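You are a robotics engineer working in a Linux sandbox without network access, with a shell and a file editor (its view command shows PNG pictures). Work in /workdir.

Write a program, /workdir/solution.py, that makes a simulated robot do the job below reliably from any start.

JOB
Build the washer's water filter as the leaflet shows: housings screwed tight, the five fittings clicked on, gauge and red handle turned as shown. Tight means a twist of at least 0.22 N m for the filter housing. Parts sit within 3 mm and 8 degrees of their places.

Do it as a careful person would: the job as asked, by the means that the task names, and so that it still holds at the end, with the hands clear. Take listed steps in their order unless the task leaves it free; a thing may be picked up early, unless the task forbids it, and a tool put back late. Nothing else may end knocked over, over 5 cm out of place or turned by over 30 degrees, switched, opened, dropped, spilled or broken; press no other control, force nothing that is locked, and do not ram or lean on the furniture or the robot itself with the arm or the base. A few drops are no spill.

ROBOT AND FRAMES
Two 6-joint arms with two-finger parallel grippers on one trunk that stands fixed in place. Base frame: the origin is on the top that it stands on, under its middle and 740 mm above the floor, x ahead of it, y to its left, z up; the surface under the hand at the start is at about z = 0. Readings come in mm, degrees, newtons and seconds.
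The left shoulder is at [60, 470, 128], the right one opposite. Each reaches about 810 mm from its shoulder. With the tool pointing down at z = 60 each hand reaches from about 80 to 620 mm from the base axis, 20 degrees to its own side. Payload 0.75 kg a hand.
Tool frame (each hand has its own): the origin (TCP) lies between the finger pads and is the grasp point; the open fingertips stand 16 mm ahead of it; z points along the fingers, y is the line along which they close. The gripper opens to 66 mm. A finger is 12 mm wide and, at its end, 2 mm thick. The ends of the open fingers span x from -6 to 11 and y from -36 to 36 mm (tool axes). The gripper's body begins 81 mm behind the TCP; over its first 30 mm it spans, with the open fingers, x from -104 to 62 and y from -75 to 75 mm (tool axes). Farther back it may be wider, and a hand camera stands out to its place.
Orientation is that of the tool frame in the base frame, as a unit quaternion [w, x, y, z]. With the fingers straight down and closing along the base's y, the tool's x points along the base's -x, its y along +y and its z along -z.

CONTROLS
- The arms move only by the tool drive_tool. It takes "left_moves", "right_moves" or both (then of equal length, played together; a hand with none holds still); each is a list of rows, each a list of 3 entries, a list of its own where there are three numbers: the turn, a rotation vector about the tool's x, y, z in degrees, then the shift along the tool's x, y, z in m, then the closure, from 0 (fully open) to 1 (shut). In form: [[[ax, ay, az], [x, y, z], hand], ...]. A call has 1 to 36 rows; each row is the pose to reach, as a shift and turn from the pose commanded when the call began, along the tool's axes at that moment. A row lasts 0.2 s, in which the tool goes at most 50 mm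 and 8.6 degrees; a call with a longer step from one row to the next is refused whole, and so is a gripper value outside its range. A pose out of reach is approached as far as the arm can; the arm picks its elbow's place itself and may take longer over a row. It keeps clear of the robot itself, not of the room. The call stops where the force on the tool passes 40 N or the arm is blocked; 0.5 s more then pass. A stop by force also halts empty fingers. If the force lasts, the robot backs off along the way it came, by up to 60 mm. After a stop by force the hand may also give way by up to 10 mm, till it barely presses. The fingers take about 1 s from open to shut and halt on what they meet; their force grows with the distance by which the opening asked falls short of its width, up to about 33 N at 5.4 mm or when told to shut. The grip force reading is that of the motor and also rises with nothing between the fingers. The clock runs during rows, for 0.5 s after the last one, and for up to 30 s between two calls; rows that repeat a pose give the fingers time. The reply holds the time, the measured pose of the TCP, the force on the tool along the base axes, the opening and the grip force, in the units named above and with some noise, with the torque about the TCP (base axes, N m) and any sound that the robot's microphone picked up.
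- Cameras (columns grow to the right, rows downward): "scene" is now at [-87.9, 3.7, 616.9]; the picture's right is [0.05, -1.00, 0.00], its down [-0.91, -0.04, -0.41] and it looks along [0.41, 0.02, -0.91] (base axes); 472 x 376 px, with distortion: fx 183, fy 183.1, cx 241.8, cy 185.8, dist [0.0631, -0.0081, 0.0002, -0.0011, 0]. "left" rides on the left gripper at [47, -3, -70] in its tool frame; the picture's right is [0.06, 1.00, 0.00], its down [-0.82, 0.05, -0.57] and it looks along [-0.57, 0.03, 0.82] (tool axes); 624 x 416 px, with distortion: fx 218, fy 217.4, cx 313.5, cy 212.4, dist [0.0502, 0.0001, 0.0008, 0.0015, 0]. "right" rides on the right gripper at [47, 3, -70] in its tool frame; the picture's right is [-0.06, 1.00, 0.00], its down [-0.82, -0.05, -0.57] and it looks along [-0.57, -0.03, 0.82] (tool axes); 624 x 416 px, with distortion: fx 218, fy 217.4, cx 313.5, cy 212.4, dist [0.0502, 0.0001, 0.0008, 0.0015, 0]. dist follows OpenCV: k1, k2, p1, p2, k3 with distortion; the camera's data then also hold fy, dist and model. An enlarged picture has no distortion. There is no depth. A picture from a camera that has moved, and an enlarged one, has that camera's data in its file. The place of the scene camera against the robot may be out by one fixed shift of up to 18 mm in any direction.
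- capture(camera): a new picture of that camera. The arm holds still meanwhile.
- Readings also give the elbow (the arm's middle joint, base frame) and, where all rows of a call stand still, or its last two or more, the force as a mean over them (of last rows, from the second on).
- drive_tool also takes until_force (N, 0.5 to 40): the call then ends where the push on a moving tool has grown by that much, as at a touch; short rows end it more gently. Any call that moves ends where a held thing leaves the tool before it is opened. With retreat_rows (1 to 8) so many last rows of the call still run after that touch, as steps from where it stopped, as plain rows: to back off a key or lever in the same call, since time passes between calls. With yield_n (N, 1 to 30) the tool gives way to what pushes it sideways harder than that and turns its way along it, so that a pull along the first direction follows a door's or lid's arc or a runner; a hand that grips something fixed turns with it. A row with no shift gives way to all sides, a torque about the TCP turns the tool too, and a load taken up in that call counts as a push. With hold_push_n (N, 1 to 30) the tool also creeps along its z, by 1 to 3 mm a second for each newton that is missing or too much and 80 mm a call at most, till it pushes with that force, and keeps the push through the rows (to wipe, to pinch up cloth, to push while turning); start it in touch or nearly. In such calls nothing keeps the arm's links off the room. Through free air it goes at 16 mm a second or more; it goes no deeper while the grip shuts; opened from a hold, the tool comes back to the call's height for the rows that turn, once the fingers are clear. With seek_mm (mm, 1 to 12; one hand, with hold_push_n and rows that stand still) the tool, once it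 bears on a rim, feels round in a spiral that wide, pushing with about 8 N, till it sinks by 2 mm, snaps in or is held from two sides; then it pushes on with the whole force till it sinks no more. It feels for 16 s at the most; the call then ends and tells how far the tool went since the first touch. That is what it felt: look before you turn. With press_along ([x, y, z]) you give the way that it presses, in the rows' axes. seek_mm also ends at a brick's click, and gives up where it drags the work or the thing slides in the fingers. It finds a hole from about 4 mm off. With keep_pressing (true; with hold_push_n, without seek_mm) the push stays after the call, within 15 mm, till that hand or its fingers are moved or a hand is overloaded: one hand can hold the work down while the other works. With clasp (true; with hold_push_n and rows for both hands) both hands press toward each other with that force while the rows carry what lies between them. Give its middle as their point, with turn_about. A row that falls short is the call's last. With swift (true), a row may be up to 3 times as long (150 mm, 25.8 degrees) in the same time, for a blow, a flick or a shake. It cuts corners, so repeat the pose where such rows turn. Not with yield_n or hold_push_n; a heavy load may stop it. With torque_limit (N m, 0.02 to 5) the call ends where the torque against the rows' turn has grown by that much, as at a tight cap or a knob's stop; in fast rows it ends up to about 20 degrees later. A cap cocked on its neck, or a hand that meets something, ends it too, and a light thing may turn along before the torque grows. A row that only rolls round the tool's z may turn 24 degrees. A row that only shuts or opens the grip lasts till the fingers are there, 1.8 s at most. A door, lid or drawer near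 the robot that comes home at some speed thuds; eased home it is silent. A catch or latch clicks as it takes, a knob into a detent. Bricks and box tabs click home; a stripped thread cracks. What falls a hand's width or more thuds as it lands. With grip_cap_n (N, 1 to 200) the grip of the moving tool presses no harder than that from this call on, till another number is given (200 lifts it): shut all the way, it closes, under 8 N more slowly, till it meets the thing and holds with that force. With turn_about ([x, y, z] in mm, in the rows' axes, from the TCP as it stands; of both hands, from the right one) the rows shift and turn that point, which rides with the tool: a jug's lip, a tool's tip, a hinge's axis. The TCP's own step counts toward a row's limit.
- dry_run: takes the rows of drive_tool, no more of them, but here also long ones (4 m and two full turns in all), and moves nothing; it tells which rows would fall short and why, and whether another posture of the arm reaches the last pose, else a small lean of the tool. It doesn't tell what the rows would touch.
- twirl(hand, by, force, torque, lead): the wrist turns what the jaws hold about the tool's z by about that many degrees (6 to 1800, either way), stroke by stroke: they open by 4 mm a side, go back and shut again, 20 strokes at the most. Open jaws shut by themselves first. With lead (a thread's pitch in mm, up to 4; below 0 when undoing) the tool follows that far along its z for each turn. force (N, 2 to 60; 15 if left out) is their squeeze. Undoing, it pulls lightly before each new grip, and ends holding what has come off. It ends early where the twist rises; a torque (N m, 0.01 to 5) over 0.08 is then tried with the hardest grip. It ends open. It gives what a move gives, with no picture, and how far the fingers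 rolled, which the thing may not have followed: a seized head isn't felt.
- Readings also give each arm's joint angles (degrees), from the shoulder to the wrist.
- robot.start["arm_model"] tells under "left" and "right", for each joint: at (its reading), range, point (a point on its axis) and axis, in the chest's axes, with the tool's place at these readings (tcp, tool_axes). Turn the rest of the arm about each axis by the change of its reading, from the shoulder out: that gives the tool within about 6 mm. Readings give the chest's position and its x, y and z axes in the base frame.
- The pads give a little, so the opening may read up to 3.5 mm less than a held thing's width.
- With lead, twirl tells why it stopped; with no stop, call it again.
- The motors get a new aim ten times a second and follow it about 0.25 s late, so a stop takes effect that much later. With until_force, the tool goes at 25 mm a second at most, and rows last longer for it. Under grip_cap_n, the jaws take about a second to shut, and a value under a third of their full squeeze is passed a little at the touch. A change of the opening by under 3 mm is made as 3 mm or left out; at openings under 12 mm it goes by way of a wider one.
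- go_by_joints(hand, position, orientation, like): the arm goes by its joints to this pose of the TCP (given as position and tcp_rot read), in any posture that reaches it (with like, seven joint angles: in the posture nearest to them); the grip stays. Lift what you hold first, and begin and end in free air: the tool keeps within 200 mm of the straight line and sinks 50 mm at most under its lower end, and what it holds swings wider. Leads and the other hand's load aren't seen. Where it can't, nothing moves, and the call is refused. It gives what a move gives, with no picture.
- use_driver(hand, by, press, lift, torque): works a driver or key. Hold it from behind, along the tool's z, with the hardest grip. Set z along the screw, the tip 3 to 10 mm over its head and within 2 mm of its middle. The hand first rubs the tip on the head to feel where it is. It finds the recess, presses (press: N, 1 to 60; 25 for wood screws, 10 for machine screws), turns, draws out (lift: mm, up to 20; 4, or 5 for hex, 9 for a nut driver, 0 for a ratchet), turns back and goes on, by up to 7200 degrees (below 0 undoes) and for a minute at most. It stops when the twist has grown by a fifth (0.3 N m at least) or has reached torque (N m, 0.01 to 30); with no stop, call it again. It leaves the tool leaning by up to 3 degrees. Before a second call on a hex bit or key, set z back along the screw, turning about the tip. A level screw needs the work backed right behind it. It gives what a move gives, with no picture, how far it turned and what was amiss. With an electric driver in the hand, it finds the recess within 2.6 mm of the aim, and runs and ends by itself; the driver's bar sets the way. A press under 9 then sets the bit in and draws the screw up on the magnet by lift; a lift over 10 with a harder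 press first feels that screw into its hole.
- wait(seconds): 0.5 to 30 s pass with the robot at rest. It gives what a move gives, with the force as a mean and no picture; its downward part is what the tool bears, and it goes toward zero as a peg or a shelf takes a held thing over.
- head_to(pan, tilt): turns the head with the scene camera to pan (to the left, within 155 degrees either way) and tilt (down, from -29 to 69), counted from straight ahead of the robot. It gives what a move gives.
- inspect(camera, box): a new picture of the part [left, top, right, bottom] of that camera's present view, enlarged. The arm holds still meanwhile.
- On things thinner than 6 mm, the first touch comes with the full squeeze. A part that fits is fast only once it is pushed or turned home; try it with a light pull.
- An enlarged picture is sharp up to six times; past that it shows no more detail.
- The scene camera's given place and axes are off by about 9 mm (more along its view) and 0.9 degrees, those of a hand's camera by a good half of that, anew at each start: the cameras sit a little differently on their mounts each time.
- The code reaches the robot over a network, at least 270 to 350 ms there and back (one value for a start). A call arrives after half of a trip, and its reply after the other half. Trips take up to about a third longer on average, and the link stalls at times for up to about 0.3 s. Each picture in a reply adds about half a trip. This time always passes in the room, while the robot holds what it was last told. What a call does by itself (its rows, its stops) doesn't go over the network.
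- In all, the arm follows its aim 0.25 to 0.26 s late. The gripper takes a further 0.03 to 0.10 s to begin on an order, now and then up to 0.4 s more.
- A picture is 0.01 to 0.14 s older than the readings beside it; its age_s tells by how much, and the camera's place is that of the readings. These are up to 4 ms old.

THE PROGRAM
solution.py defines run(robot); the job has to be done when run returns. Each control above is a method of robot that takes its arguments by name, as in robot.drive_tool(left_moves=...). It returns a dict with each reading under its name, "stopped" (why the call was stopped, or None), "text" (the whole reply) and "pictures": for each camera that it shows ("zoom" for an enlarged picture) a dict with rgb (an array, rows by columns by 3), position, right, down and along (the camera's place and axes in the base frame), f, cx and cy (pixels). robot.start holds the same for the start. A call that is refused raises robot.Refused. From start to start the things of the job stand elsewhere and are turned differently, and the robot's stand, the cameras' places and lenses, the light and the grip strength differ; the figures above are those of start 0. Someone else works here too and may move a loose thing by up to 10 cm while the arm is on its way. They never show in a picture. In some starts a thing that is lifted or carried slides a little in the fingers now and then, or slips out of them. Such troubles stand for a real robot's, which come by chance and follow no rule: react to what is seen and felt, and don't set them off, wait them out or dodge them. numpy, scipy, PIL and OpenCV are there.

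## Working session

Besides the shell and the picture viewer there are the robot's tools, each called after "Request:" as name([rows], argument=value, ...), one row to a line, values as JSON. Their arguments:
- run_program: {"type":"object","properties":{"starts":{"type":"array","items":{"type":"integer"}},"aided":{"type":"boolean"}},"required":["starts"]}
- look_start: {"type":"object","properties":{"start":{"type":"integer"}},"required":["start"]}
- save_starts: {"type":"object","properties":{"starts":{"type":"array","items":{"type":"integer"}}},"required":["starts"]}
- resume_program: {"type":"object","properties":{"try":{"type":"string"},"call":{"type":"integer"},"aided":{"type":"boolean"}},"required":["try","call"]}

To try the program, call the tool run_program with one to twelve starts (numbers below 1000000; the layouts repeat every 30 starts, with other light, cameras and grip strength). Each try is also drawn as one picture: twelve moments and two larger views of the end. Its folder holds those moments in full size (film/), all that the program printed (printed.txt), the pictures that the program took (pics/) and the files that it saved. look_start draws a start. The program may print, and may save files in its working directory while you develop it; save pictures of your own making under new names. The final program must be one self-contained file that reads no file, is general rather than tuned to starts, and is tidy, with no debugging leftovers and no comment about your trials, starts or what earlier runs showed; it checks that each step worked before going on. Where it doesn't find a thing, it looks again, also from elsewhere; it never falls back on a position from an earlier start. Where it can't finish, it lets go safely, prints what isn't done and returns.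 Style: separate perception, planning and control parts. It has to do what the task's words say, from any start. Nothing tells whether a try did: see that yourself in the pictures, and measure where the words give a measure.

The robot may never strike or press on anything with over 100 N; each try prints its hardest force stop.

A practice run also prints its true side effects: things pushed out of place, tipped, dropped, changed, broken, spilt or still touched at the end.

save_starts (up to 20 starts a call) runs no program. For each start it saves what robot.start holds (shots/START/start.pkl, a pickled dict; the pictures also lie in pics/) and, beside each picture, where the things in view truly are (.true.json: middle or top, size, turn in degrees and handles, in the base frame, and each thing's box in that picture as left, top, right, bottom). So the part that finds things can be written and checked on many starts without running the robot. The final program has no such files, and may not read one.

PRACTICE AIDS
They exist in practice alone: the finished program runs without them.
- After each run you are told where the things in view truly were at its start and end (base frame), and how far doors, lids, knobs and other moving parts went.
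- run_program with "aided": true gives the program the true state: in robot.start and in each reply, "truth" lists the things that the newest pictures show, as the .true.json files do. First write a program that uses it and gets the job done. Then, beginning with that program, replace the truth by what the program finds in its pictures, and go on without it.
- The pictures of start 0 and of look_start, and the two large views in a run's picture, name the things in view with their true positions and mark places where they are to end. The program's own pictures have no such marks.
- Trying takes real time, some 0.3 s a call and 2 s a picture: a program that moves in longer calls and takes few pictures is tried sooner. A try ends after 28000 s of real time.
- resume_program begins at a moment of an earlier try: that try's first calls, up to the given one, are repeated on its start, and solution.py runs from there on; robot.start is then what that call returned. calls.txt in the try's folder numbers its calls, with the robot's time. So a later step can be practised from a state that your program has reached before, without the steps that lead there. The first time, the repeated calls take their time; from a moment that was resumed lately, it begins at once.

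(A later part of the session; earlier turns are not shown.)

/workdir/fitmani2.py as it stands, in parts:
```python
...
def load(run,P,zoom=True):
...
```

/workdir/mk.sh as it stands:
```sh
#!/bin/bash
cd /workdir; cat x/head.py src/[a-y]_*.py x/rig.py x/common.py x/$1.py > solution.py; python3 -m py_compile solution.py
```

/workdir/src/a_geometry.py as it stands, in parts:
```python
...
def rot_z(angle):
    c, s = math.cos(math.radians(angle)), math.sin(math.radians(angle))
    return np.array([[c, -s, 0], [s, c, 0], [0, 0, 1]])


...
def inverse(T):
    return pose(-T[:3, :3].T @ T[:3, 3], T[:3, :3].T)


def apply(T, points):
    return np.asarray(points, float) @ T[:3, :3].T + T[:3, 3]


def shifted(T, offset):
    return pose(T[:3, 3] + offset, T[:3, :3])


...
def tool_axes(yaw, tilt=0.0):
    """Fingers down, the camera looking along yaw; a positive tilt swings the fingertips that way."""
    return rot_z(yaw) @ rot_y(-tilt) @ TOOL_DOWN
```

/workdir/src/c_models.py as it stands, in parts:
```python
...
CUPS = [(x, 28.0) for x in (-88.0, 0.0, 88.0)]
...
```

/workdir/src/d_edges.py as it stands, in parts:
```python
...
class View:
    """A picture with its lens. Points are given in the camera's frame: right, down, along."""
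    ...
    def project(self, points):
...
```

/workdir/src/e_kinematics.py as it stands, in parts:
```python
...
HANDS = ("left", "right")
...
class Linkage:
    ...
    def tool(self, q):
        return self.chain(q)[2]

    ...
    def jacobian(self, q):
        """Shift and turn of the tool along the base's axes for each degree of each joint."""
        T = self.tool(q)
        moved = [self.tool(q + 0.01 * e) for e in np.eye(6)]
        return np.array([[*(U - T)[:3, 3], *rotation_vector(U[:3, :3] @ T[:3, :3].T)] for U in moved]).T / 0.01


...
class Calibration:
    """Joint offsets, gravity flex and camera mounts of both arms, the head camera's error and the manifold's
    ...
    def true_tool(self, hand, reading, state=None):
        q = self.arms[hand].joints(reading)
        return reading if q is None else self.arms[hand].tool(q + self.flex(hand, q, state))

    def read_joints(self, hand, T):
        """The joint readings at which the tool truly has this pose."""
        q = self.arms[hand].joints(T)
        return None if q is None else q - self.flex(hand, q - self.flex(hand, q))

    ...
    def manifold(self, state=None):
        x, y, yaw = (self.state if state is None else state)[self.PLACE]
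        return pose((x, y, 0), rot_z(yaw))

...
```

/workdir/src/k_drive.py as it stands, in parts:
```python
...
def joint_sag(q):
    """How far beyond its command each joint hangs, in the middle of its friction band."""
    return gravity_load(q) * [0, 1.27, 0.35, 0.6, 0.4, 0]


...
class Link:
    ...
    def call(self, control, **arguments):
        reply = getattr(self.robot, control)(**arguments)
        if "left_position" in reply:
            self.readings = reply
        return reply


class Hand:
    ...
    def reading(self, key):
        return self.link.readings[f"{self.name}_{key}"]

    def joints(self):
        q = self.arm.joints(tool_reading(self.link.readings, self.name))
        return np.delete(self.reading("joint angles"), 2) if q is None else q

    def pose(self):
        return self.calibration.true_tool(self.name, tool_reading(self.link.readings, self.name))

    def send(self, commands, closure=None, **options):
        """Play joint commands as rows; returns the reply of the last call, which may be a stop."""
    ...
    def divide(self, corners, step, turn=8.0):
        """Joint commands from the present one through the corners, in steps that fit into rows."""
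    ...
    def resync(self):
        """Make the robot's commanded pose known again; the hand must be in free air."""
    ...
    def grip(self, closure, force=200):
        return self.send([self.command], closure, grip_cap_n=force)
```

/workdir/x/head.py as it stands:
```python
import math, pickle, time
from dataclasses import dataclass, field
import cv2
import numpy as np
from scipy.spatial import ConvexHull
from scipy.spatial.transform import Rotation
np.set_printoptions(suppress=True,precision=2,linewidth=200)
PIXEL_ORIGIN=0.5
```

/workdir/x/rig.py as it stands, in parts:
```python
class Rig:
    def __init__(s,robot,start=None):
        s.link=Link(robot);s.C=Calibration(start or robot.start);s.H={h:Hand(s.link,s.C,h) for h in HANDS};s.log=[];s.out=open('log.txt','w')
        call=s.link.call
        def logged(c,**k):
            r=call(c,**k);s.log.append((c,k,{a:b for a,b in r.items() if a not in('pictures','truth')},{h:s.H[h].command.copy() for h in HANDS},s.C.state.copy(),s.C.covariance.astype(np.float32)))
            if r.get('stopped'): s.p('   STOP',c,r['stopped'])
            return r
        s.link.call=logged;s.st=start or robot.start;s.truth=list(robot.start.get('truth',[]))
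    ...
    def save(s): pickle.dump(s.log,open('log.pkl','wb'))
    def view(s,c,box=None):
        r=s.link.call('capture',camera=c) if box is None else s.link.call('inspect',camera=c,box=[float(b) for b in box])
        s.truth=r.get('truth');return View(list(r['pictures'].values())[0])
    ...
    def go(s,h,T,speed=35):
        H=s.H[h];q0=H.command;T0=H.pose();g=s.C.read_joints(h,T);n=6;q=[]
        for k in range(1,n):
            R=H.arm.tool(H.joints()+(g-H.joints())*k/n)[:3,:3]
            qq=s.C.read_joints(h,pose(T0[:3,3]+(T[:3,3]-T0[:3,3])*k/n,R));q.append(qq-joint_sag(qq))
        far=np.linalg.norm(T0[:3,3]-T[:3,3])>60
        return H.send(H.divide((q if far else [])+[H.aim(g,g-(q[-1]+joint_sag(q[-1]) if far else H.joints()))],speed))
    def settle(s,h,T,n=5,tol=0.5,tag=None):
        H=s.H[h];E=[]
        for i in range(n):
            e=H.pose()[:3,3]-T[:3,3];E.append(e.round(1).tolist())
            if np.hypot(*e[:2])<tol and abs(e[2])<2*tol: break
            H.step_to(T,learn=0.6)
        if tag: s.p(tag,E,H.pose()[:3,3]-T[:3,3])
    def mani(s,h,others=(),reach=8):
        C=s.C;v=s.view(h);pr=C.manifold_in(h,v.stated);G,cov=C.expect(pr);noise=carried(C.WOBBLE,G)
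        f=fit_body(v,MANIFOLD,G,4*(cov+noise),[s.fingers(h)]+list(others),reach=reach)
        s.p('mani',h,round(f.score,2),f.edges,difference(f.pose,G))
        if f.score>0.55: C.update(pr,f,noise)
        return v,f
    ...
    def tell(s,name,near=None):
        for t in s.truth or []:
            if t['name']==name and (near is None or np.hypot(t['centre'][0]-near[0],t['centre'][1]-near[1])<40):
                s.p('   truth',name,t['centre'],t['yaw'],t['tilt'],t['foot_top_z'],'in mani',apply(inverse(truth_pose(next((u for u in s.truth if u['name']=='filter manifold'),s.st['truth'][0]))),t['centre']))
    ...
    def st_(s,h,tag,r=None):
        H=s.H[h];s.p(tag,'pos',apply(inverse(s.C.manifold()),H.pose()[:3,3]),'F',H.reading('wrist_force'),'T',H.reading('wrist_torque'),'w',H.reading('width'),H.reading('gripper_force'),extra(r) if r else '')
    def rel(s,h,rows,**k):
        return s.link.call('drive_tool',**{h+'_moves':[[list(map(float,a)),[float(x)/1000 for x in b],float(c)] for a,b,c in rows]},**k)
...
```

```bash
cd /workdir; cat >> x/common.py <<'EOF'
KP=np.array([43,265,227,10,37,10.4])
def strain(H,q,F): return np.degrees(np.degrees(H.arm.jacobian(q)[:3].T@np.array(F,float)/1000)/KP)
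def resume(robot,run,call,start=0):
    R=Rig(robot,pickle.load(open(f'/workdir/shots/{start}/start.pkl','rb')));L=pickle.load(open(f'/workdir/runs/{run}/log.pkl','rb'))
    R.link.readings=next(l[2] for l in L[call-1::-1] if 'left_position' in l[2]);R.st['truth']=json.load(open(glob.glob(f'/workdir/shots/{start}/pics/*scene*.true.json')[0]))
    nxt=L[min(call,len(L)-1)];R.C.state=nxt[4].copy();R.C.covariance=nxt[5].astype(float)
    for h in HANDS: R.H[h].command=nxt[3][h].copy()
    return R
EOF
sed -i 's/^import math, pickle, time/import math, pickle, time, json, glob/' x/head.py
python3 - <<'EOF'
s=open('/workdir/x/rig.py').read()
s=s.replace("s.C=Calibration(start or robot.start);s.H=","s.C=Calibration(start or robot.start);s.link.readings=start or robot.start;s.H=")
open('/workdir/x/rig.py','w').write(s)
EOF
cat > x/e9.py <<'EOF'
def run(robot):
    R=resume(robot,'012_start0',232)
    R.H['left'].command=pickle.load(open('/workdir/runs/012_start0/log.pkl','rb'))[-1][3]['left']
    try:
        h='left';H=R.H[h];name='filter housing'
        R.rel(h,[[[0,0,0],[0,0,-z],0] for z in (10,20,35,50,60)]);H.resync();R.mani(h);done=0
        for stroke in range(4):
            p=apply(R.C.manifold(),[*CUPS[0],128]);T=pose(p,tool_axes(0));q=R.C.read_joints(h,T);q[5]=-150*H.arm.sense
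            T=R.C.true_tool(h,H.arm.tool(q));U=shifted(T,[0,0,40]);H.send(H.divide([R.C.read_joints(h,U)],30,20));R.mani(h)
            T[:3,3]=apply(R.C.manifold(),[*CUPS[0],128]);R.go(h,T,10);R.settle(h,T,4,0.6,'over');r=H.grip(1.0);R.st_(h,'grip',r)
            q=H.joints();c=q-joint_sag(q)+strain(H,q,[0,0,-10]);H.send([c]);R.st_(h,'push')
            for k in range(10):
                c=c+[0,0,0,0,0,30*H.arm.sense];r=H.send(H.divide([c],30,6));lag=(c[5]-H.joints()[5])*H.arm.sense
                R.st_(h,'turn lag %.2f'%lag,r)
                if k%3==0 or lag>1: R.view(h);R.tell(name,(261,84));R.tell('filter manifold')
                if lag>4 or r['stopped']: done=1;break
            q=H.joints();H.send([q-joint_sag(q)]);H.grip(0);R.go(h,shifted(H.pose(),[0,0,40]),10);R.view(h);R.tell(name,(261,84))
            if done: break
    finally: R.save()
EOF
./mk.sh e9
```

```text
(no output)
```

Request:
resume_program(try="012_start0", call=233, aided=true)

```text
start 0: the program crashed; ended at 394 s after 14 calls; force stops 1, the hardest at 46 N; side effects: wf bowl0 is still touched; picture: runs/013_start0/film.png
truly, at the start (base frame, mm): filter manifold middle [209.0, 7.0, 34.0], turned -107.0 degrees; sealing collar middle [389.0, 377.0, 5.0], turned -160.0 degrees; sediment cartridge middle [129.0, -248.0, 46.0], turned 86.0 degrees; sealing collar middle [281.0, 355.0, 5.0], turned -132.0 degrees; carbon cartridge middle [432.0, 68.0, 46.0], turned -35.0 degrees; sealing collar middle [370.0, 223.0, 5.0], turned 127.0 degrees; resin cartridge middle [380.0, -140.0, 46.0], turned 62.0 degrees; filter housing middle [489.0, 262.0, 27.0], turned 9.0 degrees; filter housing middle [80.0, 280.0, 27.0], turned -42.0 degrees; filter housing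 middle [439.0, 482.0, 27.0], turned -87.0 degrees; inlet coupling middle [360.0, -81.0, 13.0], turned -8.0 degrees; outlet coupling middle [257.0, -341.0, 13.0], turned -41.0 degrees; valve handle middle [295.0, -249.0, 12.0], turned -137.0 degrees; bleed cap middle [456.0, -222.0, 10.0], turned -34.0 degrees; pressure gauge middle [389.0, -276.0, 17.0], turned 112.0 degrees; filter leaflet middle [623.0, -65.0, 133.0], turned -89.0 degrees
truly, at the end (base frame, mm): filter manifold middle [209.0, 8.0, 34.0], turned -107.0 degrees; sealing collar middle [389.0, 377.0, 5.0], turned -160.0 degrees; sediment cartridge middle [129.0, -248.0, 46.0], turned 86.0 degrees; sealing collar middle [281.0, 355.0, 5.0], turned -132.0 degrees; carbon cartridge middle [262.0, 82.0, 81.0], turned -46.0 degrees; resin cartridge middle [380.0, -140.0, 46.0], turned 62.0 degrees; filter housing middle [261.0, 84.0, 97.0], turned 14.0 degrees; filter housing middle [80.0, 280.0, 27.0], turned -42.0 degrees; filter housing middle [439.0, 482.0, 27.0], turned -87.0 degrees; inlet coupling middle [360.0, -81.0, 13.0], turned -8.0 degrees; outlet coupling middle [257.0, -341.0, 13.0], turned -41.0 degrees; valve handle middle [295.0, -249.0, 12.0], turned -137.0 degrees; bleed cap middle [456.0, -222.0, 10.0], turned -34.0 degrees; pressure gauge middle [389.0, -276.0, 17.0], turned 112.0 degrees; filter leaflet middle [623.0, -65.0, 133.0], turned -89.0 degrees
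Traceback (most recent call last):
  File "solution.py", line 834, in run
    if k%3==0 or lag>1: R.view(h);R.tell(name,(261,84));R.tell('filter manifold')
                                  ~~~~~~^^^^^^^^^^^^^^^
  File "solution.py", line 742, in tell
    s.p('   truth',name,t['centre'],t['yaw'],t['tilt'],t['foot_top_z'],'in mani',apply(inverse(truth_pose(next((u for u in s.truth if u['name']=='filter manifold'),s.st['truth'][0]))),t['centre']))
                                                                                                                                                                    ~~~~~~~~~~~~~^^^
KeyError: 0
```

```bash
cd /workdir; sed -i "s#pics/\*scene\*.true.json')\[0\]))\$#pics/*scene*.true.json')[0]))['things']#" x/common.py; ./mk.sh e9; grep -c "\['things'\]" solution.py
```

```text
1
```

Request:
resume_program(try="012_start0", call=233, aided=true)

```text
start 0: the program ran to its end; ended at 536 s after 107 calls; force stops 0; side effects: none; picture: runs/014_start0/film.png
truly, at the start (base frame, mm): filter manifold middle [209.0, 7.0, 34.0], turned -107.0 degrees; sealing collar middle [389.0, 377.0, 5.0], turned -160.0 degrees; sediment cartridge middle [129.0, -248.0, 46.0], turned 86.0 degrees; sealing collar middle [281.0, 355.0, 5.0], turned -132.0 degrees; carbon cartridge middle [432.0, 68.0, 46.0], turned -35.0 degrees; sealing collar middle [370.0, 223.0, 5.0], turned 127.0 degrees; resin cartridge middle [380.0, -140.0, 46.0], turned 62.0 degrees; filter housing middle [489.0, 262.0, 27.0], turned 9.0 degrees; filter housing middle [80.0, 280.0, 27.0], turned -42.0 degrees; filter housing middle [439.0, 482.0, 27.0], turned -87.0 degrees; inlet coupling middle [360.0, -81.0, 13.0], turned -8.0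 degrees; outlet coupling middle [257.0, -341.0, 13.0], turned -41.0 degrees; valve handle middle [295.0, -249.0, 12.0], turned -137.0 degrees; bleed cap middle [456.0, -222.0, 10.0], turned -34.0 degrees; pressure gauge middle [389.0, -276.0, 17.0], turned 112.0 degrees; filter leaflet middle [623.0, -65.0, 133.0], turned -89.0 degrees
truly, at the end (base frame, mm): filter manifold middle [185.0, 7.0, 34.0], turned -104.0 degrees; sealing collar middle [389.0, 377.0, 5.0], turned -160.0 degrees; sediment cartridge middle [129.0, -248.0, 46.0], turned 86.0 degrees; sealing collar middle [281.0, 355.0, 5.0], turned -132.0 degrees; carbon cartridge middle [235.0, 84.0, 81.0], turned -44.0 degrees; resin cartridge middle [380.0, -140.0, 46.0], turned 62.0 degrees; filter housing middle [234.0, 86.0, 89.0], turned 46.0 degrees; filter housing middle [80.0, 280.0, 27.0], turned -42.0 degrees; filter housing middle [439.0, 482.0, 27.0], turned -87.0 degrees; inlet coupling middle [360.0, -81.0, 13.0], turned -8.0 degrees; outlet coupling middle [257.0, -341.0, 13.0], turned -41.0 degrees; valve handle middle [295.0, -249.0, 12.0], turned -137.0 degrees; bleed cap middle [456.0, -222.0, 10.0], turned -34.0 degrees; pressure gauge middle [389.0, -276.0, 17.0], turned 112.0 degrees; filter leaflet middle [623.0, -65.0, 133.0], turned -89.0 degrees
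```

```bash
cd /workdir; cut -c1-230 runs/014_start0/log.txt | sed 's/stops so far: 1, the hardest at 46 N//'
```

```text
mani left 0.62 161 [-0.4   0.27 -0.55  0.02  0.09  0.07]
mani left 0.37 90 [-1.08 -0.43 -0.08 -0.07  0.18  0.  ]
over [[-0.3, 1.1, 1.2], [0.3, 0.3, 1.6], [0.3, -0.1, 1.1]] [ 0.32 -0.1   1.11]
grip pos [-87.9   28.36 128.81] F [-2.9, 6.8, 0.8] T [-0.18, 0.04, 0.02] w 52.8 33.4 
push pos [-87.99  28.34 128.71] F [2.1, -2.9, 5.8] T [-0.17, -0.08, 0.06] w 52.8 32.8 
turn lag 0.55 pos [-87.84  27.85 128.51] F [2.6, -6.7, 10.0] T [-0.17, -0.32, 0.02] w 52.8 33.1 
   truth filter housing [261.0, 84.0, 97.0] 13.0 0 [50.0, 143.0] in mani [-87.88  27.51  97.  ]
   truth filter manifold [209.0, 8.0, 34.0] -107.0 0 [0.0, 68.0] in mani [-0.  0. 34.]
turn lag 0.76 pos [-87.96  27.19 128.3 ] F [-0.5, -0.5, 5.5] T [-0.78, -0.45, 0.06] w 52.8 33.2 
turn lag 0.57 pos [-88.53  27.02 128.21] F [4.8, -8.5, 10.2] T [0.05, -0.05, 0.06] w 52.8 32.4 
turn lag 0.57 pos [-89.04  26.98 128.  ] F [0.4, -3.1, 10.1] T [-0.09, -0.16, 0.08] w 52.8 32.8 
   truth filter housing [261.0, 84.0, 96.0] -77.0 0 [50.0, 142.0] in mani [-87.88  27.51  96.  ]
   truth filter manifold [209.0, 8.0, 34.0] -107.0 0 [0.0, 68.0] in mani [-0.  0. 34.]
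turn lag 0.53 pos [-89.6   27.12 127.61] F [1.5, -3.2, 8.6] T [0.25, -0.1, 0.07] w 52.8 33.1 
turn lag 0.58 pos [-89.84  27.57 127.6 ] F [1.5, -3.8, 8.8] T [0.19, -0.19, 0.05] w 52.5 32.9 
turn lag 0.15 pos [-90.02  28.15 127.2 ] F [-2.3, 4.3, 1.9] T [-0.06, -0.54, 0.04] w 52.5 32.6 
   truth filter housing [261.0, 84.0, 95.0] -167.0 0 [49.0, 142.0] in mani [-87.88  27.51  95.  ]
   truth filter manifold [209.0, 8.0, 34.0] -107.0 0 [0.0, 68.0] in mani [-0.  0. 34.]
turn lag 0.63 pos [-89.75  28.65 127.01] F [-1.4, 5.7, -0.3] T [-0.47, -0.11, 0.09] w 52.5 33.0 
turn lag 0.53 pos [-89.33  28.99 126.81] F [3.5, -5.2, 3.2] T [0.0, 0.14, 0.07] w 52.5 32.2 
turn lag 0.41 pos [-88.79  28.94 126.62] F [1.4, -3.0, 2.2] T [0.2, 0.05, 0.07] w 52.5 32.5 
   truth filter housing [261.0, 84.0, 95.0] 103.0 0 [48.0, 141.0] in mani [-87.88  27.51  95.  ]
   truth filter manifold [209.0, 8.0, 34.0] -107.0 0 [0.0, 68.0] in mani [-0.  0. 34.]
   truth filter housing [261.0, 84.0, 95.0] 103.0 0 [48.0, 141.0] in mani [-87.88  27.51  95.  ]
mani left 0.47 118 [-1.34 -0.9   0.06 -0.13  0.25  0.07]
over [[-1.2, 1.2, -1.0], [0.4, -1.0, -0.2], [-0.8, 2.2, 0.3], [-1.2, 1.3, 0.9]] [-0.18  0.39  0.31]
grip pos [-88.03  28.11 127.9 ] F [-7.2, 10.5, -0.9] T [-0.23, -0.33, 0.02] w 52.0 32.5 
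push pos [-88.12  28.09 127.9 ] F [4.3, -8.9, 8.9] T [-0.15, -0.29, 0.0] w 52.0 32.9 
turn lag 0.63 pos [-88.16  27.55 127.8 ] F [-1.0, -1.2, 6.9] T [-0.44, -0.5, 0.03] w 52.0 33.3 
   truth filter housing [261.0, 84.0, 94.0] 73.0 0 [48.0, 141.0] in mani [-87.88  27.51  94.  ]
   truth filter manifold [209.0, 8.0, 34.0] -107.0 0 [0.0, 68.0] in mani [-0.  0. 34.]
turn lag 0.80 pos [-88.3  27.3 127.6] F [-1.0, -0.8, 6.9] T [-0.62, -0.46, 0.05] w 52.0 33.0 
turn lag 0.56 pos [-88.62  26.99 127.2 ] F [-0.7, 3.3, 5.3] T [-0.76, -0.23, 0.06] w 52.0 32.8 
turn lag 0.51 pos [-89.13  26.95 127.  ] F [-1.3, 0.4, 4.5] T [-0.15, -0.27, 0.01] w 52.0 32.7 
   truth filter housing [261.0, 84.0, 94.0] -17.0 0 [48.0, 140.0] in mani [-87.88  27.51  94.  ]
   truth filter manifold [209.0, 8.0, 34.0] -107.0 0 [0.0, 68.0] in mani [-0.  0. 34.]
turn lag 0.36 pos [-89.7   27.09 126.59] F [-1.8, 1.5, 3.6] T [0.14, -0.5, 0.03] w 52.0 32.4 
turn lag 0.73 pos [-90.    27.42 126.4 ] F [-0.1, -0.9, 5.1] T [0.13, -0.44, 0.08] w 52.0 32.4 
turn lag 0.33 pos [-89.96  27.96 126.4 ] F [-2.1, 2.7, -0.6] T [-0.03, -0.63, 0.03] w 52.0 32.6 
   truth filter housing [261.0, 84.0, 93.0] -107.0 0 [47.0, 139.0] in mani [-87.88  27.51  93.  ]
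   truth filter manifold [209.0, 8.0, 34.0] -107.0 0 [0.0, 68.0] in mani [-0.  0. 34.]
turn lag 0.43 pos [-89.79  28.43 126.2 ] F [2.8, -4.8, 7.4] T [-0.01, -0.14, 0.11] w 52.0 33.3 
turn lag 0.80 pos [-89.37  28.45 125.91] F [0.3, 1.0, 0.4] T [-0.39, 0.06, 0.1] w 52.0 32.9 
turn lag 0.75 pos [-88.96  28.47 125.7 ] F [0.0, -0.5, -0.3] T [-0.1, -0.07, 0.04] w 52.0 33.0 
   truth filter housing [261.0, 84.0, 93.0] 163.0 0 [46.0, 139.0] in mani [-87.88  27.51  93.  ]
   truth filter manifold [209.0, 8.0, 34.0] -107.0 0 [0.0, 68.0] in mani [-0.  0. 34.]
   truth filter housing [261.0, 84.0, 93.0] 163.0 0 [46.0, 139.0] in mani [-87.88  27.51  93.  ]
mani left 0.49 122 [-1.4  -1.17 -0.12 -0.17  0.25  0.08]
over [[0.8, -1.1, -1.1], [0.7, -0.7, -0.2], [-0.8, -0.3, 0.3], [-1.7, 1.4, -0.5]] [-0.57  0.39 -1.9 ]
grip pos [-87.87  27.96 126.31] F [-4.6, 8.5, 0.9] T [-0.27, -0.08, -0.03] w 52.5 32.7 
push pos [-87.97  27.93 126.31] F [3.4, -7.6, 8.7] T [-0.15, -0.1, 0.0] w 52.5 32.5 
turn lag 0.62 pos [-87.92  27.42 125.9 ] F [1.9, -3.5, 8.0] T [-0.25, -0.16, 0.1] w 52.5 32.8 
   truth filter housing [261.0, 84.0, 92.0] 134.0 0 [46.0, 139.0] in mani [-87.88  27.51  92.  ]
   truth filter manifold [209.0, 8.0, 34.0] -107.0 0 [0.0, 68.0] in mani [-0.  0. 34.]
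turn lag 0.34 pos [-88.18  26.92 125.7 ] F [3.0, -5.5, 9.5] T [-0.16, -0.32, 0.03] w 52.5 32.7 
turn lag 0.49 pos [-88.8   26.54 125.59] F [0.1, -2.3, 9.3] T [-0.25, -0.25, 0.09] w 52.5 32.6 
turn lag 0.47 pos [-89.56  26.62 125.39] F [-1.6, 2.9, 4.2] T [-0.07, -0.25, 0.09] w 52.5 33.0 
   truth filter housing [261.0, 84.0, 92.0] 44.0 0 [45.0, 138.0] in mani [-87.88  27.51  92.  ]
   truth filter manifold [209.0, 8.0, 34.0] -107.0 0 [0.0, 68.0] in mani [-0.  0. 34.]
turn lag 0.50 pos [-90.05  26.89 125.19] F [-2.2, 0.4, 5.6] T [0.35, -0.32, 0.04] w 52.5 32.9 
turn lag 0.63 pos [-90.12  27.49 124.89] F [0.6, -1.8, 8.2] T [0.25, -0.3, 0.06] w 52.5 33.0 
turn lag 0.34 pos [-90.43  27.82 124.8 ] F [0.3, 0.4, 1.3] T [0.1, -0.53, 0.03] w 52.5 32.9 
   truth filter housing [261.0, 84.0, 91.0] -46.0 0 [45.0, 137.0] in mani [-87.88  27.51  91.  ]
   truth filter manifold [209.0, 8.0, 34.0] -107.0 0 [0.0, 68.0] in mani [-0.  0. 34.]
turn lag 0.42 pos [-90.1   28.45 124.6 ] F [3.1, -5.3, 7.5] T [0.1, -0.23, 0.07] w 52.5 32.5 
turn lag 0.56 pos [-89.67  28.79 124.21] F [1.6, -1.6, 1.7] T [0.21, 0.16, 0.12] w 52.5 32.9 
turn lag 0.64 pos [-89.11  28.64 124.01] F [4.6, -4.9, 3.0] T [0.1, 0.16, 0.04] w 52.5 32.9 
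   truth filter housing [261.0, 84.0, 91.0] -136.0 0 [44.0, 137.0] in mani [-87.88  27.51  91.  ]
   truth filter manifold [209.0, 8.0, 34.0] -107.0 0 [0.0, 68.0] in mani [-0.  0. 34.]
   truth filter housing [261.0, 84.0, 91.0] -136.0 0 [44.0, 137.0] in mani [-87.88  27.51  91.  ]
mani left 0.49 122 [-1.61 -1.12 -0.01 -0.21  0.3   0.11]
over [[-1.1, -0.0, -2.1], [-1.0, 0.8, -1.0], [0.3, 0.1, 0.0]] [0.33 0.1  0.01]
grip pos [-87.49  28.07 127.81] F [-6.2, 8.8, 1.3] T [-0.43, -0.22, 0.01] w 52.8 32.9 
push pos [-87.59  28.04 127.81] F [5.4, -9.1, 11.7] T [0.12, -0.06, 0.03] w 52.8 33.0 
turn lag 0.24 pos [-87.35  27.27 127.51] F [-1.4, -3.9, 8.8] T [-0.37, -0.54, 0.07] w 52.8 32.7 
   truth filter housing [261.0, 84.0, 90.0] -165.0 0 [44.0, 137.0] in mani [-87.88  27.51  90.  ]
   truth filter manifold [209.0, 8.0, 34.0] -107.0 0 [0.0, 68.0] in mani [-0.  0. 34.]
turn lag 0.38 pos [-87.66  26.24 127.4 ] F [0.5, -4.1, 9.7] T [-0.34, -0.41, 0.08] w 52.8 32.9 
turn lag 0.62 pos [-88.41  25.6  127.1 ] F [2.1, -3.9, 12.0] T [-0.04, 0.07, 0.1] w 52.8 33.1 
turn lag 0.46 pos [-89.49  25.7  126.99] F [-2.0, 2.9, 4.0] T [-0.12, 0.01, 0.06] w 52.8 33.1 
   truth filter housing [261.0, 84.0, 90.0] 105.0 0 [43.0, 136.0] in mani [-87.88  27.51  90.  ]
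   truth filter manifold [209.0, 8.0, 34.0] -107.0 0 [0.0, 68.0] in mani [-0.  0. 34.]
turn lag 0.26 pos [-90.39  25.95 126.49] F [0.2, -0.9, 10.0] T [0.53, -0.29, 0.06] w 52.8 33.0 
turn lag 1.59 pos [-91.13  26.99 126.49] F [0.0, -2.4, 10.9] T [0.37, -0.34, 0.32] w 52.8 33.0 
   truth filter housing [261.0, 84.0, 89.0] 46.0 0 [43.0, 136.0] in mani [-87.88  27.51  89.  ]
   truth filter manifold [209.0, 8.0, 34.0] -107.0 0 [0.0, 68.0] in mani [-0.  0. 34.]
turn lag 2.36 pos [-98.32  32.39 126.28] F [1.9, 7.5, 5.5] T [0.12, -0.2, 0.54] w 49.9 30.5 
   truth filter housing [264.0, 82.0, 89.0] 42.0 0 [43.0, 136.0] in mani [-88.97  27.87  89.  ]
   truth filter manifold [210.0, 6.0, 34.0] -108.0 0 [0.0, 68.0] in mani [ 0.  0. 34.]
turn lag 0.98 pos [-99.9   38.63 126.23] F [6.1, 3.4, 0.6] T [-0.08, -0.2, 0.13] w 40.8 28.4 
   STOP drive_tool stopped in row 6 (left hand): the held thing left the tool; the commanded pose is now the measured one
turn lag 2.76 pos [-95.55  34.99 127.42] F [-3.3, 4.9, -2.7] T [-0.29, -0.13, -0.06] w 0.0 26.1  | stopped in row 6 (left hand): the held thing left the tool; the commanded pose is now the measu
   truth filter housing [234.0, 86.0, 89.0] 46.0 0 [43.0, 136.0] in mani [-88.51  28.43  89.  ]
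   truth filter manifold [185.0, 7.0, 34.0] -104.0 0 [0.0, 68.0] in mani [ 0.  0. 34.]
   truth filter housing [234.0, 86.0, 89.0] 46.0 0 [43.0, 136.0] in mani [-88.51  28.43  89.  ]
```

```bash
cd /workdir; python3 - <<'EOF'
import pickle
L=pickle.load(open('runs/014_start0/log.pkl','rb'))
for i in range(88,103): print(i+1,L[i][0],L[i][2].get('time_s'),L[i][2].get('left_wrist_torque'),L[i][2].get('left_joint angles'))
EOF
sed -n '1,2p;322,336p' runs/014_start0/calls.txt
```

```text
89 drive_tool 509.1 [0.12, -0.06, 0.03] [61.9, 17.2, 0.0, 86.4, 0.4, 77.1, 149.9]
90 drive_tool 511.1 [-0.37, -0.54, 0.07] [62.0, 17.1, 0.0, 86.5, 0.4, 77.1, 120.3]
91 capture None None None
92 drive_tool 513.9 [-0.34, -0.41, 0.08] [62.0, 17.1, 0.0, 86.6, 0.5, 77.2, 90.3]
93 drive_tool 516.0 [-0.04, 0.07, 0.1] [62.0, 17.0, 0.0, 86.8, 0.4, 77.2, 60.6]
94 drive_tool 518.1 [-0.12, 0.01, 0.06] [61.9, 17.0, 0.0, 86.9, 0.3, 77.4, 30.5]
95 capture None None None
96 drive_tool 520.5 [0.53, -0.29, 0.06] [61.9, 17.0, 0.0, 86.9, 0.1, 77.5, 0.2]
97 drive_tool 522.6 [0.37, -0.34, 0.32] [61.8, 17.0, 0.0, 87.0, 0.0, 77.3, -28.4]
98 capture None None None
99 drive_tool 525.6 [0.12, -0.2, 0.54] [61.0, 17.0, 0.0, 87.0, -0.7, 77.6, -57.6]
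100 capture None None None
101 drive_tool 528.2 [-0.08, -0.2, 0.13] [60.3, 17.1, 0.0, 86.9, -1.0, 76.8, -89.0]
102 drive_tool 530.5 [-0.29, -0.13, -0.06] [60.9, 17.1, 0.0, 86.6, -0.6, 77.0, -117.3]
103 capture None None None
1 1.0 s go_by_joints
2 2.1 s go_by_joints
322 509.1 s drive_tool
323 511.1 s drive_tool
324 511.7 s capture
325 513.9 s drive_tool
326 516.0 s drive_tool
327 518.1 s drive_tool
328 518.4 s capture
329 520.5 s drive_tool
330 522.6 s drive_tool
331 522.9 s capture
332 525.6 s drive_tool
333 526.0 s capture
334 528.2 s drive_tool
335 530.5 s drive_tool
336 530.8 s capture
```

```bash
cd /workdir; cat > x/e10.py <<'EOF'
def run(robot):
    R=resume(robot,'014_start0',96)
    try:
        h='left';H=R.H[h];name='filter housing';H.closure=1.0;c=H.command.copy()
        c=c+[0,0,0,0,0,14*H.arm.sense];H.send(H.divide([c],30,4))
        for k in range(26):
            c=c+[0,0,0,0,0,1.5*H.arm.sense];r=H.send([c]*3);lag=(c[5]-H.joints()[5])*H.arm.sense
            R.st_(h,'turn %.1f lag %.2f'%(H.joints()[5],lag),r)
            if k%3==0: R.view(h);R.tell(name,(261,84))
            if H.reading('width')<50: break
    finally: R.save()
EOF
./mk.sh e10
```

```text
(no output)
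```

Request:
resume_program(try="014_start0", call=329, aided=true)

```text
start 0: the program ran to its end; ended at 565 s after 36 calls; force stops 0; side effects: wf bowl0 is still touched; picture: runs/015_start0/film.png
truly, at the start (base frame, mm): filter manifold middle [209.0, 7.0, 34.0], turned -107.0 degrees; sealing collar middle [389.0, 377.0, 5.0], turned -160.0 degrees; sediment cartridge middle [129.0, -248.0, 46.0], turned 86.0 degrees; sealing collar middle [281.0, 355.0, 5.0], turned -132.0 degrees; carbon cartridge middle [432.0, 68.0, 46.0], turned -35.0 degrees; sealing collar middle [370.0, 223.0, 5.0], turned 127.0 degrees; resin cartridge middle [380.0, -140.0, 46.0], turned 62.0 degrees; filter housing middle [489.0, 262.0, 27.0], turned 9.0 degrees; filter housing middle [80.0, 280.0, 27.0], turned -42.0 degrees; filter housing middle [439.0, 482.0, 27.0], turned -87.0 degrees; inlet coupling middle [360.0, -81.0, 13.0], turned -8.0 degrees; outlet coupling middle [257.0, -341.0, 13.0], turned -41.0 degrees; valve handle middle [295.0, -249.0, 12.0], turned -137.0 degrees; bleed cap middle [456.0, -222.0, 10.0], turned -34.0 degrees; pressure gauge middle [389.0, -276.0, 17.0], turned 112.0 degrees; filter leaflet middle [623.0, -65.0, 133.0], turned -89.0 degrees
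truly, at the end (base frame, mm): filter manifold middle [210.0, 8.0, 34.0], turned -107.0 degrees; sealing collar middle [389.0, 377.0, 5.0], turned -160.0 degrees; sediment cartridge middle [129.0, -248.0, 46.0], turned 86.0 degrees; sealing collar middle [281.0, 355.0, 5.0], turned -132.0 degrees; carbon cartridge middle [263.0, 82.0, 81.0], turned -47.0 degrees; sealing collar middle [494.0, 172.0, 27.0], turned -32.0 degrees; resin cartridge middle [380.0, -140.0, 46.0], turned 62.0 degrees; filter housing middle [262.0, 84.0, 89.0], turned 43.0 degrees; filter housing middle [80.0, 280.0, 27.0], turned -42.0 degrees; filter housing middle [439.0, 482.0, 27.0], turned -87.0 degrees; inlet coupling middle [360.0, -81.0, 13.0], turned -8.0 degrees; outlet coupling middle [257.0, -341.0, 13.0], turned -41.0 degrees; valve handle middle [295.0, -249.0, 12.0], turned -137.0 degrees; bleed cap middle [456.0, -222.0, 10.0], turned -34.0 degrees; pressure gauge middle [389.0, -276.0, 17.0], turned 112.0 degrees; filter leaflet middle [623.0, -65.0, 133.0], turned -89.0 degrees
```

```bash
cd /workdir; cut -c1-230 runs/015_start0/log.txt | sed 's/stops so far: 1, the hardest at 46 N//; s/in mani.*//'
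```

```text
turn -14.6 lag 0.79 pos [-90.61  26.3  126.59] F [-6.5, 11.1, 0.0] T [-0.26, -0.54, 0.2] w 52.8 32.8 
   truth filter housing [261.0, 84.0, 89.0] 60.0 0 [43.0, 136.0] 
turn -15.9 lag 0.99 pos [-90.71  26.27 126.59] F [-0.6, -1.8, 8.7] T [0.43, -0.33, 0.23] w 52.8 33.0 
turn -17.7 lag 0.77 pos [-90.7   26.59 126.49] F [-2.5, 2.0, 8.6] T [0.45, -0.36, 0.2] w 52.8 33.1 
turn -18.7 lag 1.23 pos [-90.7   26.59 126.49] F [2.5, -4.0, 13.0] T [0.58, -0.22, 0.25] w 52.8 33.0 
   truth filter housing [261.0, 84.0, 89.0] 56.0 0 [43.0, 136.0] 
turn -20.0 lag 1.42 pos [-90.73  26.69 126.49] F [-2.6, 4.9, 2.6] T [-0.21, -0.41, 0.3] w 52.8 32.8 
turn -22.0 lag 0.98 pos [-90.73  26.69 126.49] F [-4.5, 7.2, 0.7] T [-0.23, -0.43, 0.28] w 52.8 32.9 
turn -23.2 lag 1.28 pos [-90.73  26.69 126.49] F [-0.4, 1.4, 7.3] T [0.32, -0.2, 0.3] w 52.8 32.7 
   truth filter housing [261.0, 84.0, 89.0] 52.0 0 [43.0, 136.0] 
turn -24.3 lag 1.64 pos [-90.76  26.78 126.49] F [-4.1, 9.8, -0.7] T [-0.35, -0.47, 0.35] w 52.8 32.7 
turn -26.0 lag 1.44 pos [-90.79  26.88 126.39] F [0.6, -3.5, 9.5] T [0.43, -0.26, 0.35] w 52.8 33.0 
turn -27.8 lag 1.18 pos [-90.79  26.88 126.39] F [-2.8, 7.2, 1.6] T [-0.22, -0.45, 0.33] w 52.8 33.0 
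   truth filter housing [261.0, 84.0, 89.0] 47.0 0 [43.0, 136.0] 
turn -29.1 lag 1.30 pos [-90.82  26.98 126.39] F [0.0, -1.6, 7.7] T [0.43, -0.33, 0.33] w 52.8 33.0 
turn -31.0 lag 0.92 pos [-90.85  27.07 126.38] F [-5.0, 7.9, 0.4] T [-0.33, -0.64, 0.34] w 52.8 33.0 
turn -31.7 lag 1.69 pos [-90.85  27.07 126.28] F [-1.9, 0.1, 5.8] T [0.29, -0.5, 0.46] w 52.8 32.7 
   truth filter housing [261.0, 84.0, 89.0] 43.0 0 [43.0, 136.0] 
turn -31.7 lag 3.21 pos [-90.85  27.07 126.29] F [-0.1, -3.4, 7.1] T [0.3, -0.55, 0.75] w 52.8 33.4 
turn -33.1 lag 3.29 pos [-91.36  27.03 126.38] F [1.7, -3.0, 10.3] T [0.32, -0.28, 0.89] w 52.8 32.8 
turn -34.8 lag 3.15 pos [-92.17  27.31 126.28] F [0.7, -0.7, 11.3] T [0.25, -0.18, 0.77] w 52.5 32.2 
   truth filter housing [261.0, 84.0, 89.0] 43.0 0 [43.0, 136.0] 
turn -35.3 lag 4.17 pos [-92.27  27.28 126.28] F [-2.6, 0.8, 9.8] T [0.32, -0.46, 1.17] w 52.5 32.5 
turn -38.1 lag 2.81 pos [-93.75  27.68 126.28] F [-1.2, 5.0, 8.6] T [-0.35, -0.5, 0.75] w 52.0 30.6 
turn -38.9 lag 3.51 pos [-93.91  27.53 126.28] F [-5.1, 8.9, 3.5] T [-0.02, -0.46, 0.9] w 52.0 30.1 
   truth filter housing [261.0, 84.0, 89.0] 43.0 0 [43.0, 136.0] 
turn -40.0 lag 3.98 pos [-94.26  27.63 126.27] F [-4.7, 10.0, 4.4] T [-0.21, -0.43, 0.99] w 52.0 30.3 
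turn -41.8 lag 3.62 pos [-95.    27.63 126.27] F [-4.9, 10.4, 4.8] T [-0.24, -0.36, 0.93] w 52.0 29.8 
turn -43.3 lag 3.66 pos [-95.63  27.65 126.36] F [-4.7, 10.8, 5.0] T [-0.25, -0.35, 0.95] w 52.0 29.8 
   truth filter housing [262.0, 84.0, 89.0] 43.0 0 [43.0, 136.0] 
turn -46.6 lag 1.88 pos [-95.52  28.63 125.97] F [-0.3, 4.7, 6.9] T [0.46, 0.08, 0.58] w 52.0 31.1 
turn -47.5 lag 2.45 pos [-95.1   28.65 126.08] F [1.0, 2.6, 8.8] T [0.31, 0.36, 0.67] w 52.0 31.1 
turn -48.9 lag 2.54 pos [-94.59  28.69 126.18] F [-1.8, 5.1, 2.7] T [0.27, -0.02, 0.69] w 52.0 30.6 
   truth filter housing [262.0, 84.0, 89.0] 43.0 0 [43.0, 136.0] 
turn -50.0 lag 2.93 pos [-94.08  28.74 126.08] F [-0.8, 4.6, 5.7] T [0.18, 0.0, 0.81] w 52.0 30.5 
```

```bash
cd /workdir
python3 - <<'EOF'
import pickle,numpy as np
for n in range(20):
    s=pickle.load(open(f'shots/{n}/start.pkl','rb'));print(n,np.round(s['left_position']),np.round(s['right_position']),s['head pan, tilt'],s['pictures']['scene']['rgb'].shape,round(s['pictures']['scene']['f']),np.round(s['pictures']['scene']['position']),s['pictures']['left']['rgb'].shape,round(s['pictures']['left']['f']))
EOF
cat > x/e11.py <<'EOF'
def run(robot):
    R=Rig(robot);out=[]
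    for h in HANDS: R.H[h].resync()
    for h in HANDS: R.go(h,pose([230,520 if h=='left' else -520,300],tool_axes(15 if h=='left' else -15)))
    R.link.call('head_to',pan=0,tilt=61)
    r=R.link.call('capture',camera='scene');v=View(r['pictures']['scene']);out.append(r['pictures']['scene'])
    def tile(P):
        p=v.project(apply(inverse(v.stated),P));lo=np.maximum(p.min(0),0);hi=np.minimum(p.max(0),[v.width,v.height])
        out.append(R.link.call('inspect',camera='scene',box=[*map(float,lo),*map(float,hi)])['pictures']['zoom'])
    for x in (110,420):
        for y in(-420,-140,140,420): tile([(x+a,y+b,z) for a in(-190,190) for b in(-180,180) for z in(0,60)])
    t=[t for t in robot.start['truth'] if 'leaflet' in t['name']][0];M=pose(t['centre'],rot_z(t['yaw']))
    tile(apply(M,[(a,b,z) for a in(0,210) for b,z in((-96,-133),(0,0))]))
    pickle.dump((out,robot.start['truth'],R.link.readings),open('data.pkl','wb'))
EOF
./mk.sh e11
```

```text
0 [385. 358. 262.] [348. -64. 224.] [2.8, 65.9] (376, 472, 3) 183 [-88.   4. 617.] (416, 624, 3) 218
1 [368. 200. 226.] [345. -81. 224.] [1.7, 54.7] (376, 472, 3) 220 [-70.   3. 633.] (416, 624, 3) 218
2 [277.  88. 273.] [ 283. -213.  317.] [-9.6, 60.7] (376, 472, 3) 192 [-80. -13. 624.] (416, 624, 3) 218
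3 [366. 274. 225.] [348. -68. 222.] [9.1, 68.4] (376, 472, 3) 197 [-93.  11. 614.] (416, 624, 3) 218
4 [315. 162. 226.] [ 333. -119.  225.] [0.0, 59.8] (376, 472, 3) 179 [-78.   0. 625.] (416, 624, 3) 218
5 [397. 258. 225.] [281. -72. 263.] [-3.8, 55.2] (376, 472, 3) 181 [-71.  -6. 632.] (416, 624, 3) 218
6 [341.  96. 224.] [ 319. -154.  225.] [11.5, 61.4] (376, 472, 3) 182 [-82.  16. 623.] (416, 624, 3) 218
7 [317. 159. 224.] [ 338. -103.  224.] [3.0, 65.3] (376, 472, 3) 201 [-87.   4. 618.] (416, 624, 3) 218
8 [365. 204. 225.] [ 265. -118.  281.] [-5.3, 50.7] (376, 472, 3) 179 [-65.  -9. 639.] (416, 624, 3) 218
9 [344.  86. 224.] [ 385. -237.  225.] [-7.0, 59.2] (376, 472, 3) 208 [-77. -10. 626.] (416, 624, 3) 218
10 [295. 197. 280.] [288. -39. 266.] [-1.0, 58.5] (376, 472, 3) 228 [-76.  -1. 627.] (416, 624, 3) 218
11 [340. 100. 224.] [ 366. -203.  225.] [-5.0, 63.4] (376, 472, 3) 195 [-84.  -7. 620.] (416, 624, 3) 218
12 [334. 117. 224.] [ 326. -138.  225.] [-6.7, 66.0] (376, 472, 3) 211 [-88.  -8. 617.] (416, 624, 3) 218
13 [280.  77. 276.] [ 267. -114.  281.] [2.4, 65.1] (376, 472, 3) 204 [-87.   3. 618.] (416, 624, 3) 218
14 [270. 106. 283.] [342. -91. 224.] [-3.5, 59.3] (376, 472, 3) 176 [-77.  -5. 626.] (416, 624, 3) 218
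15 [296. 196. 305.] [ 397. -470.  301.] [12.6, 62.3] (376, 472, 3) 212 [-84.  17. 622.] (416, 624, 3) 218
16 [341.  94. 225.] [ 363. -208.  226.] [-6.5, 60.6] (376, 472, 3) 198 [-80.  -9. 624.] (416, 624, 3) 218
17 [345.  84. 224.] [ 318. -158.  225.] [-1.9, 55.1] (376, 472, 3) 178 [-70.  -3. 632.] (416, 624, 3) 218
18 [303. 184. 249.] [340. -99. 225.] [0.7, 68.2] (376, 472, 3) 169 [-92.   1. 614.] (416, 624, 3) 218
19 [330. 130. 225.] [ 335. -115.  224.] [5.6, 60.0] (376, 472, 3) 185 [-78.   8. 625.] (416, 624, 3) 218
```

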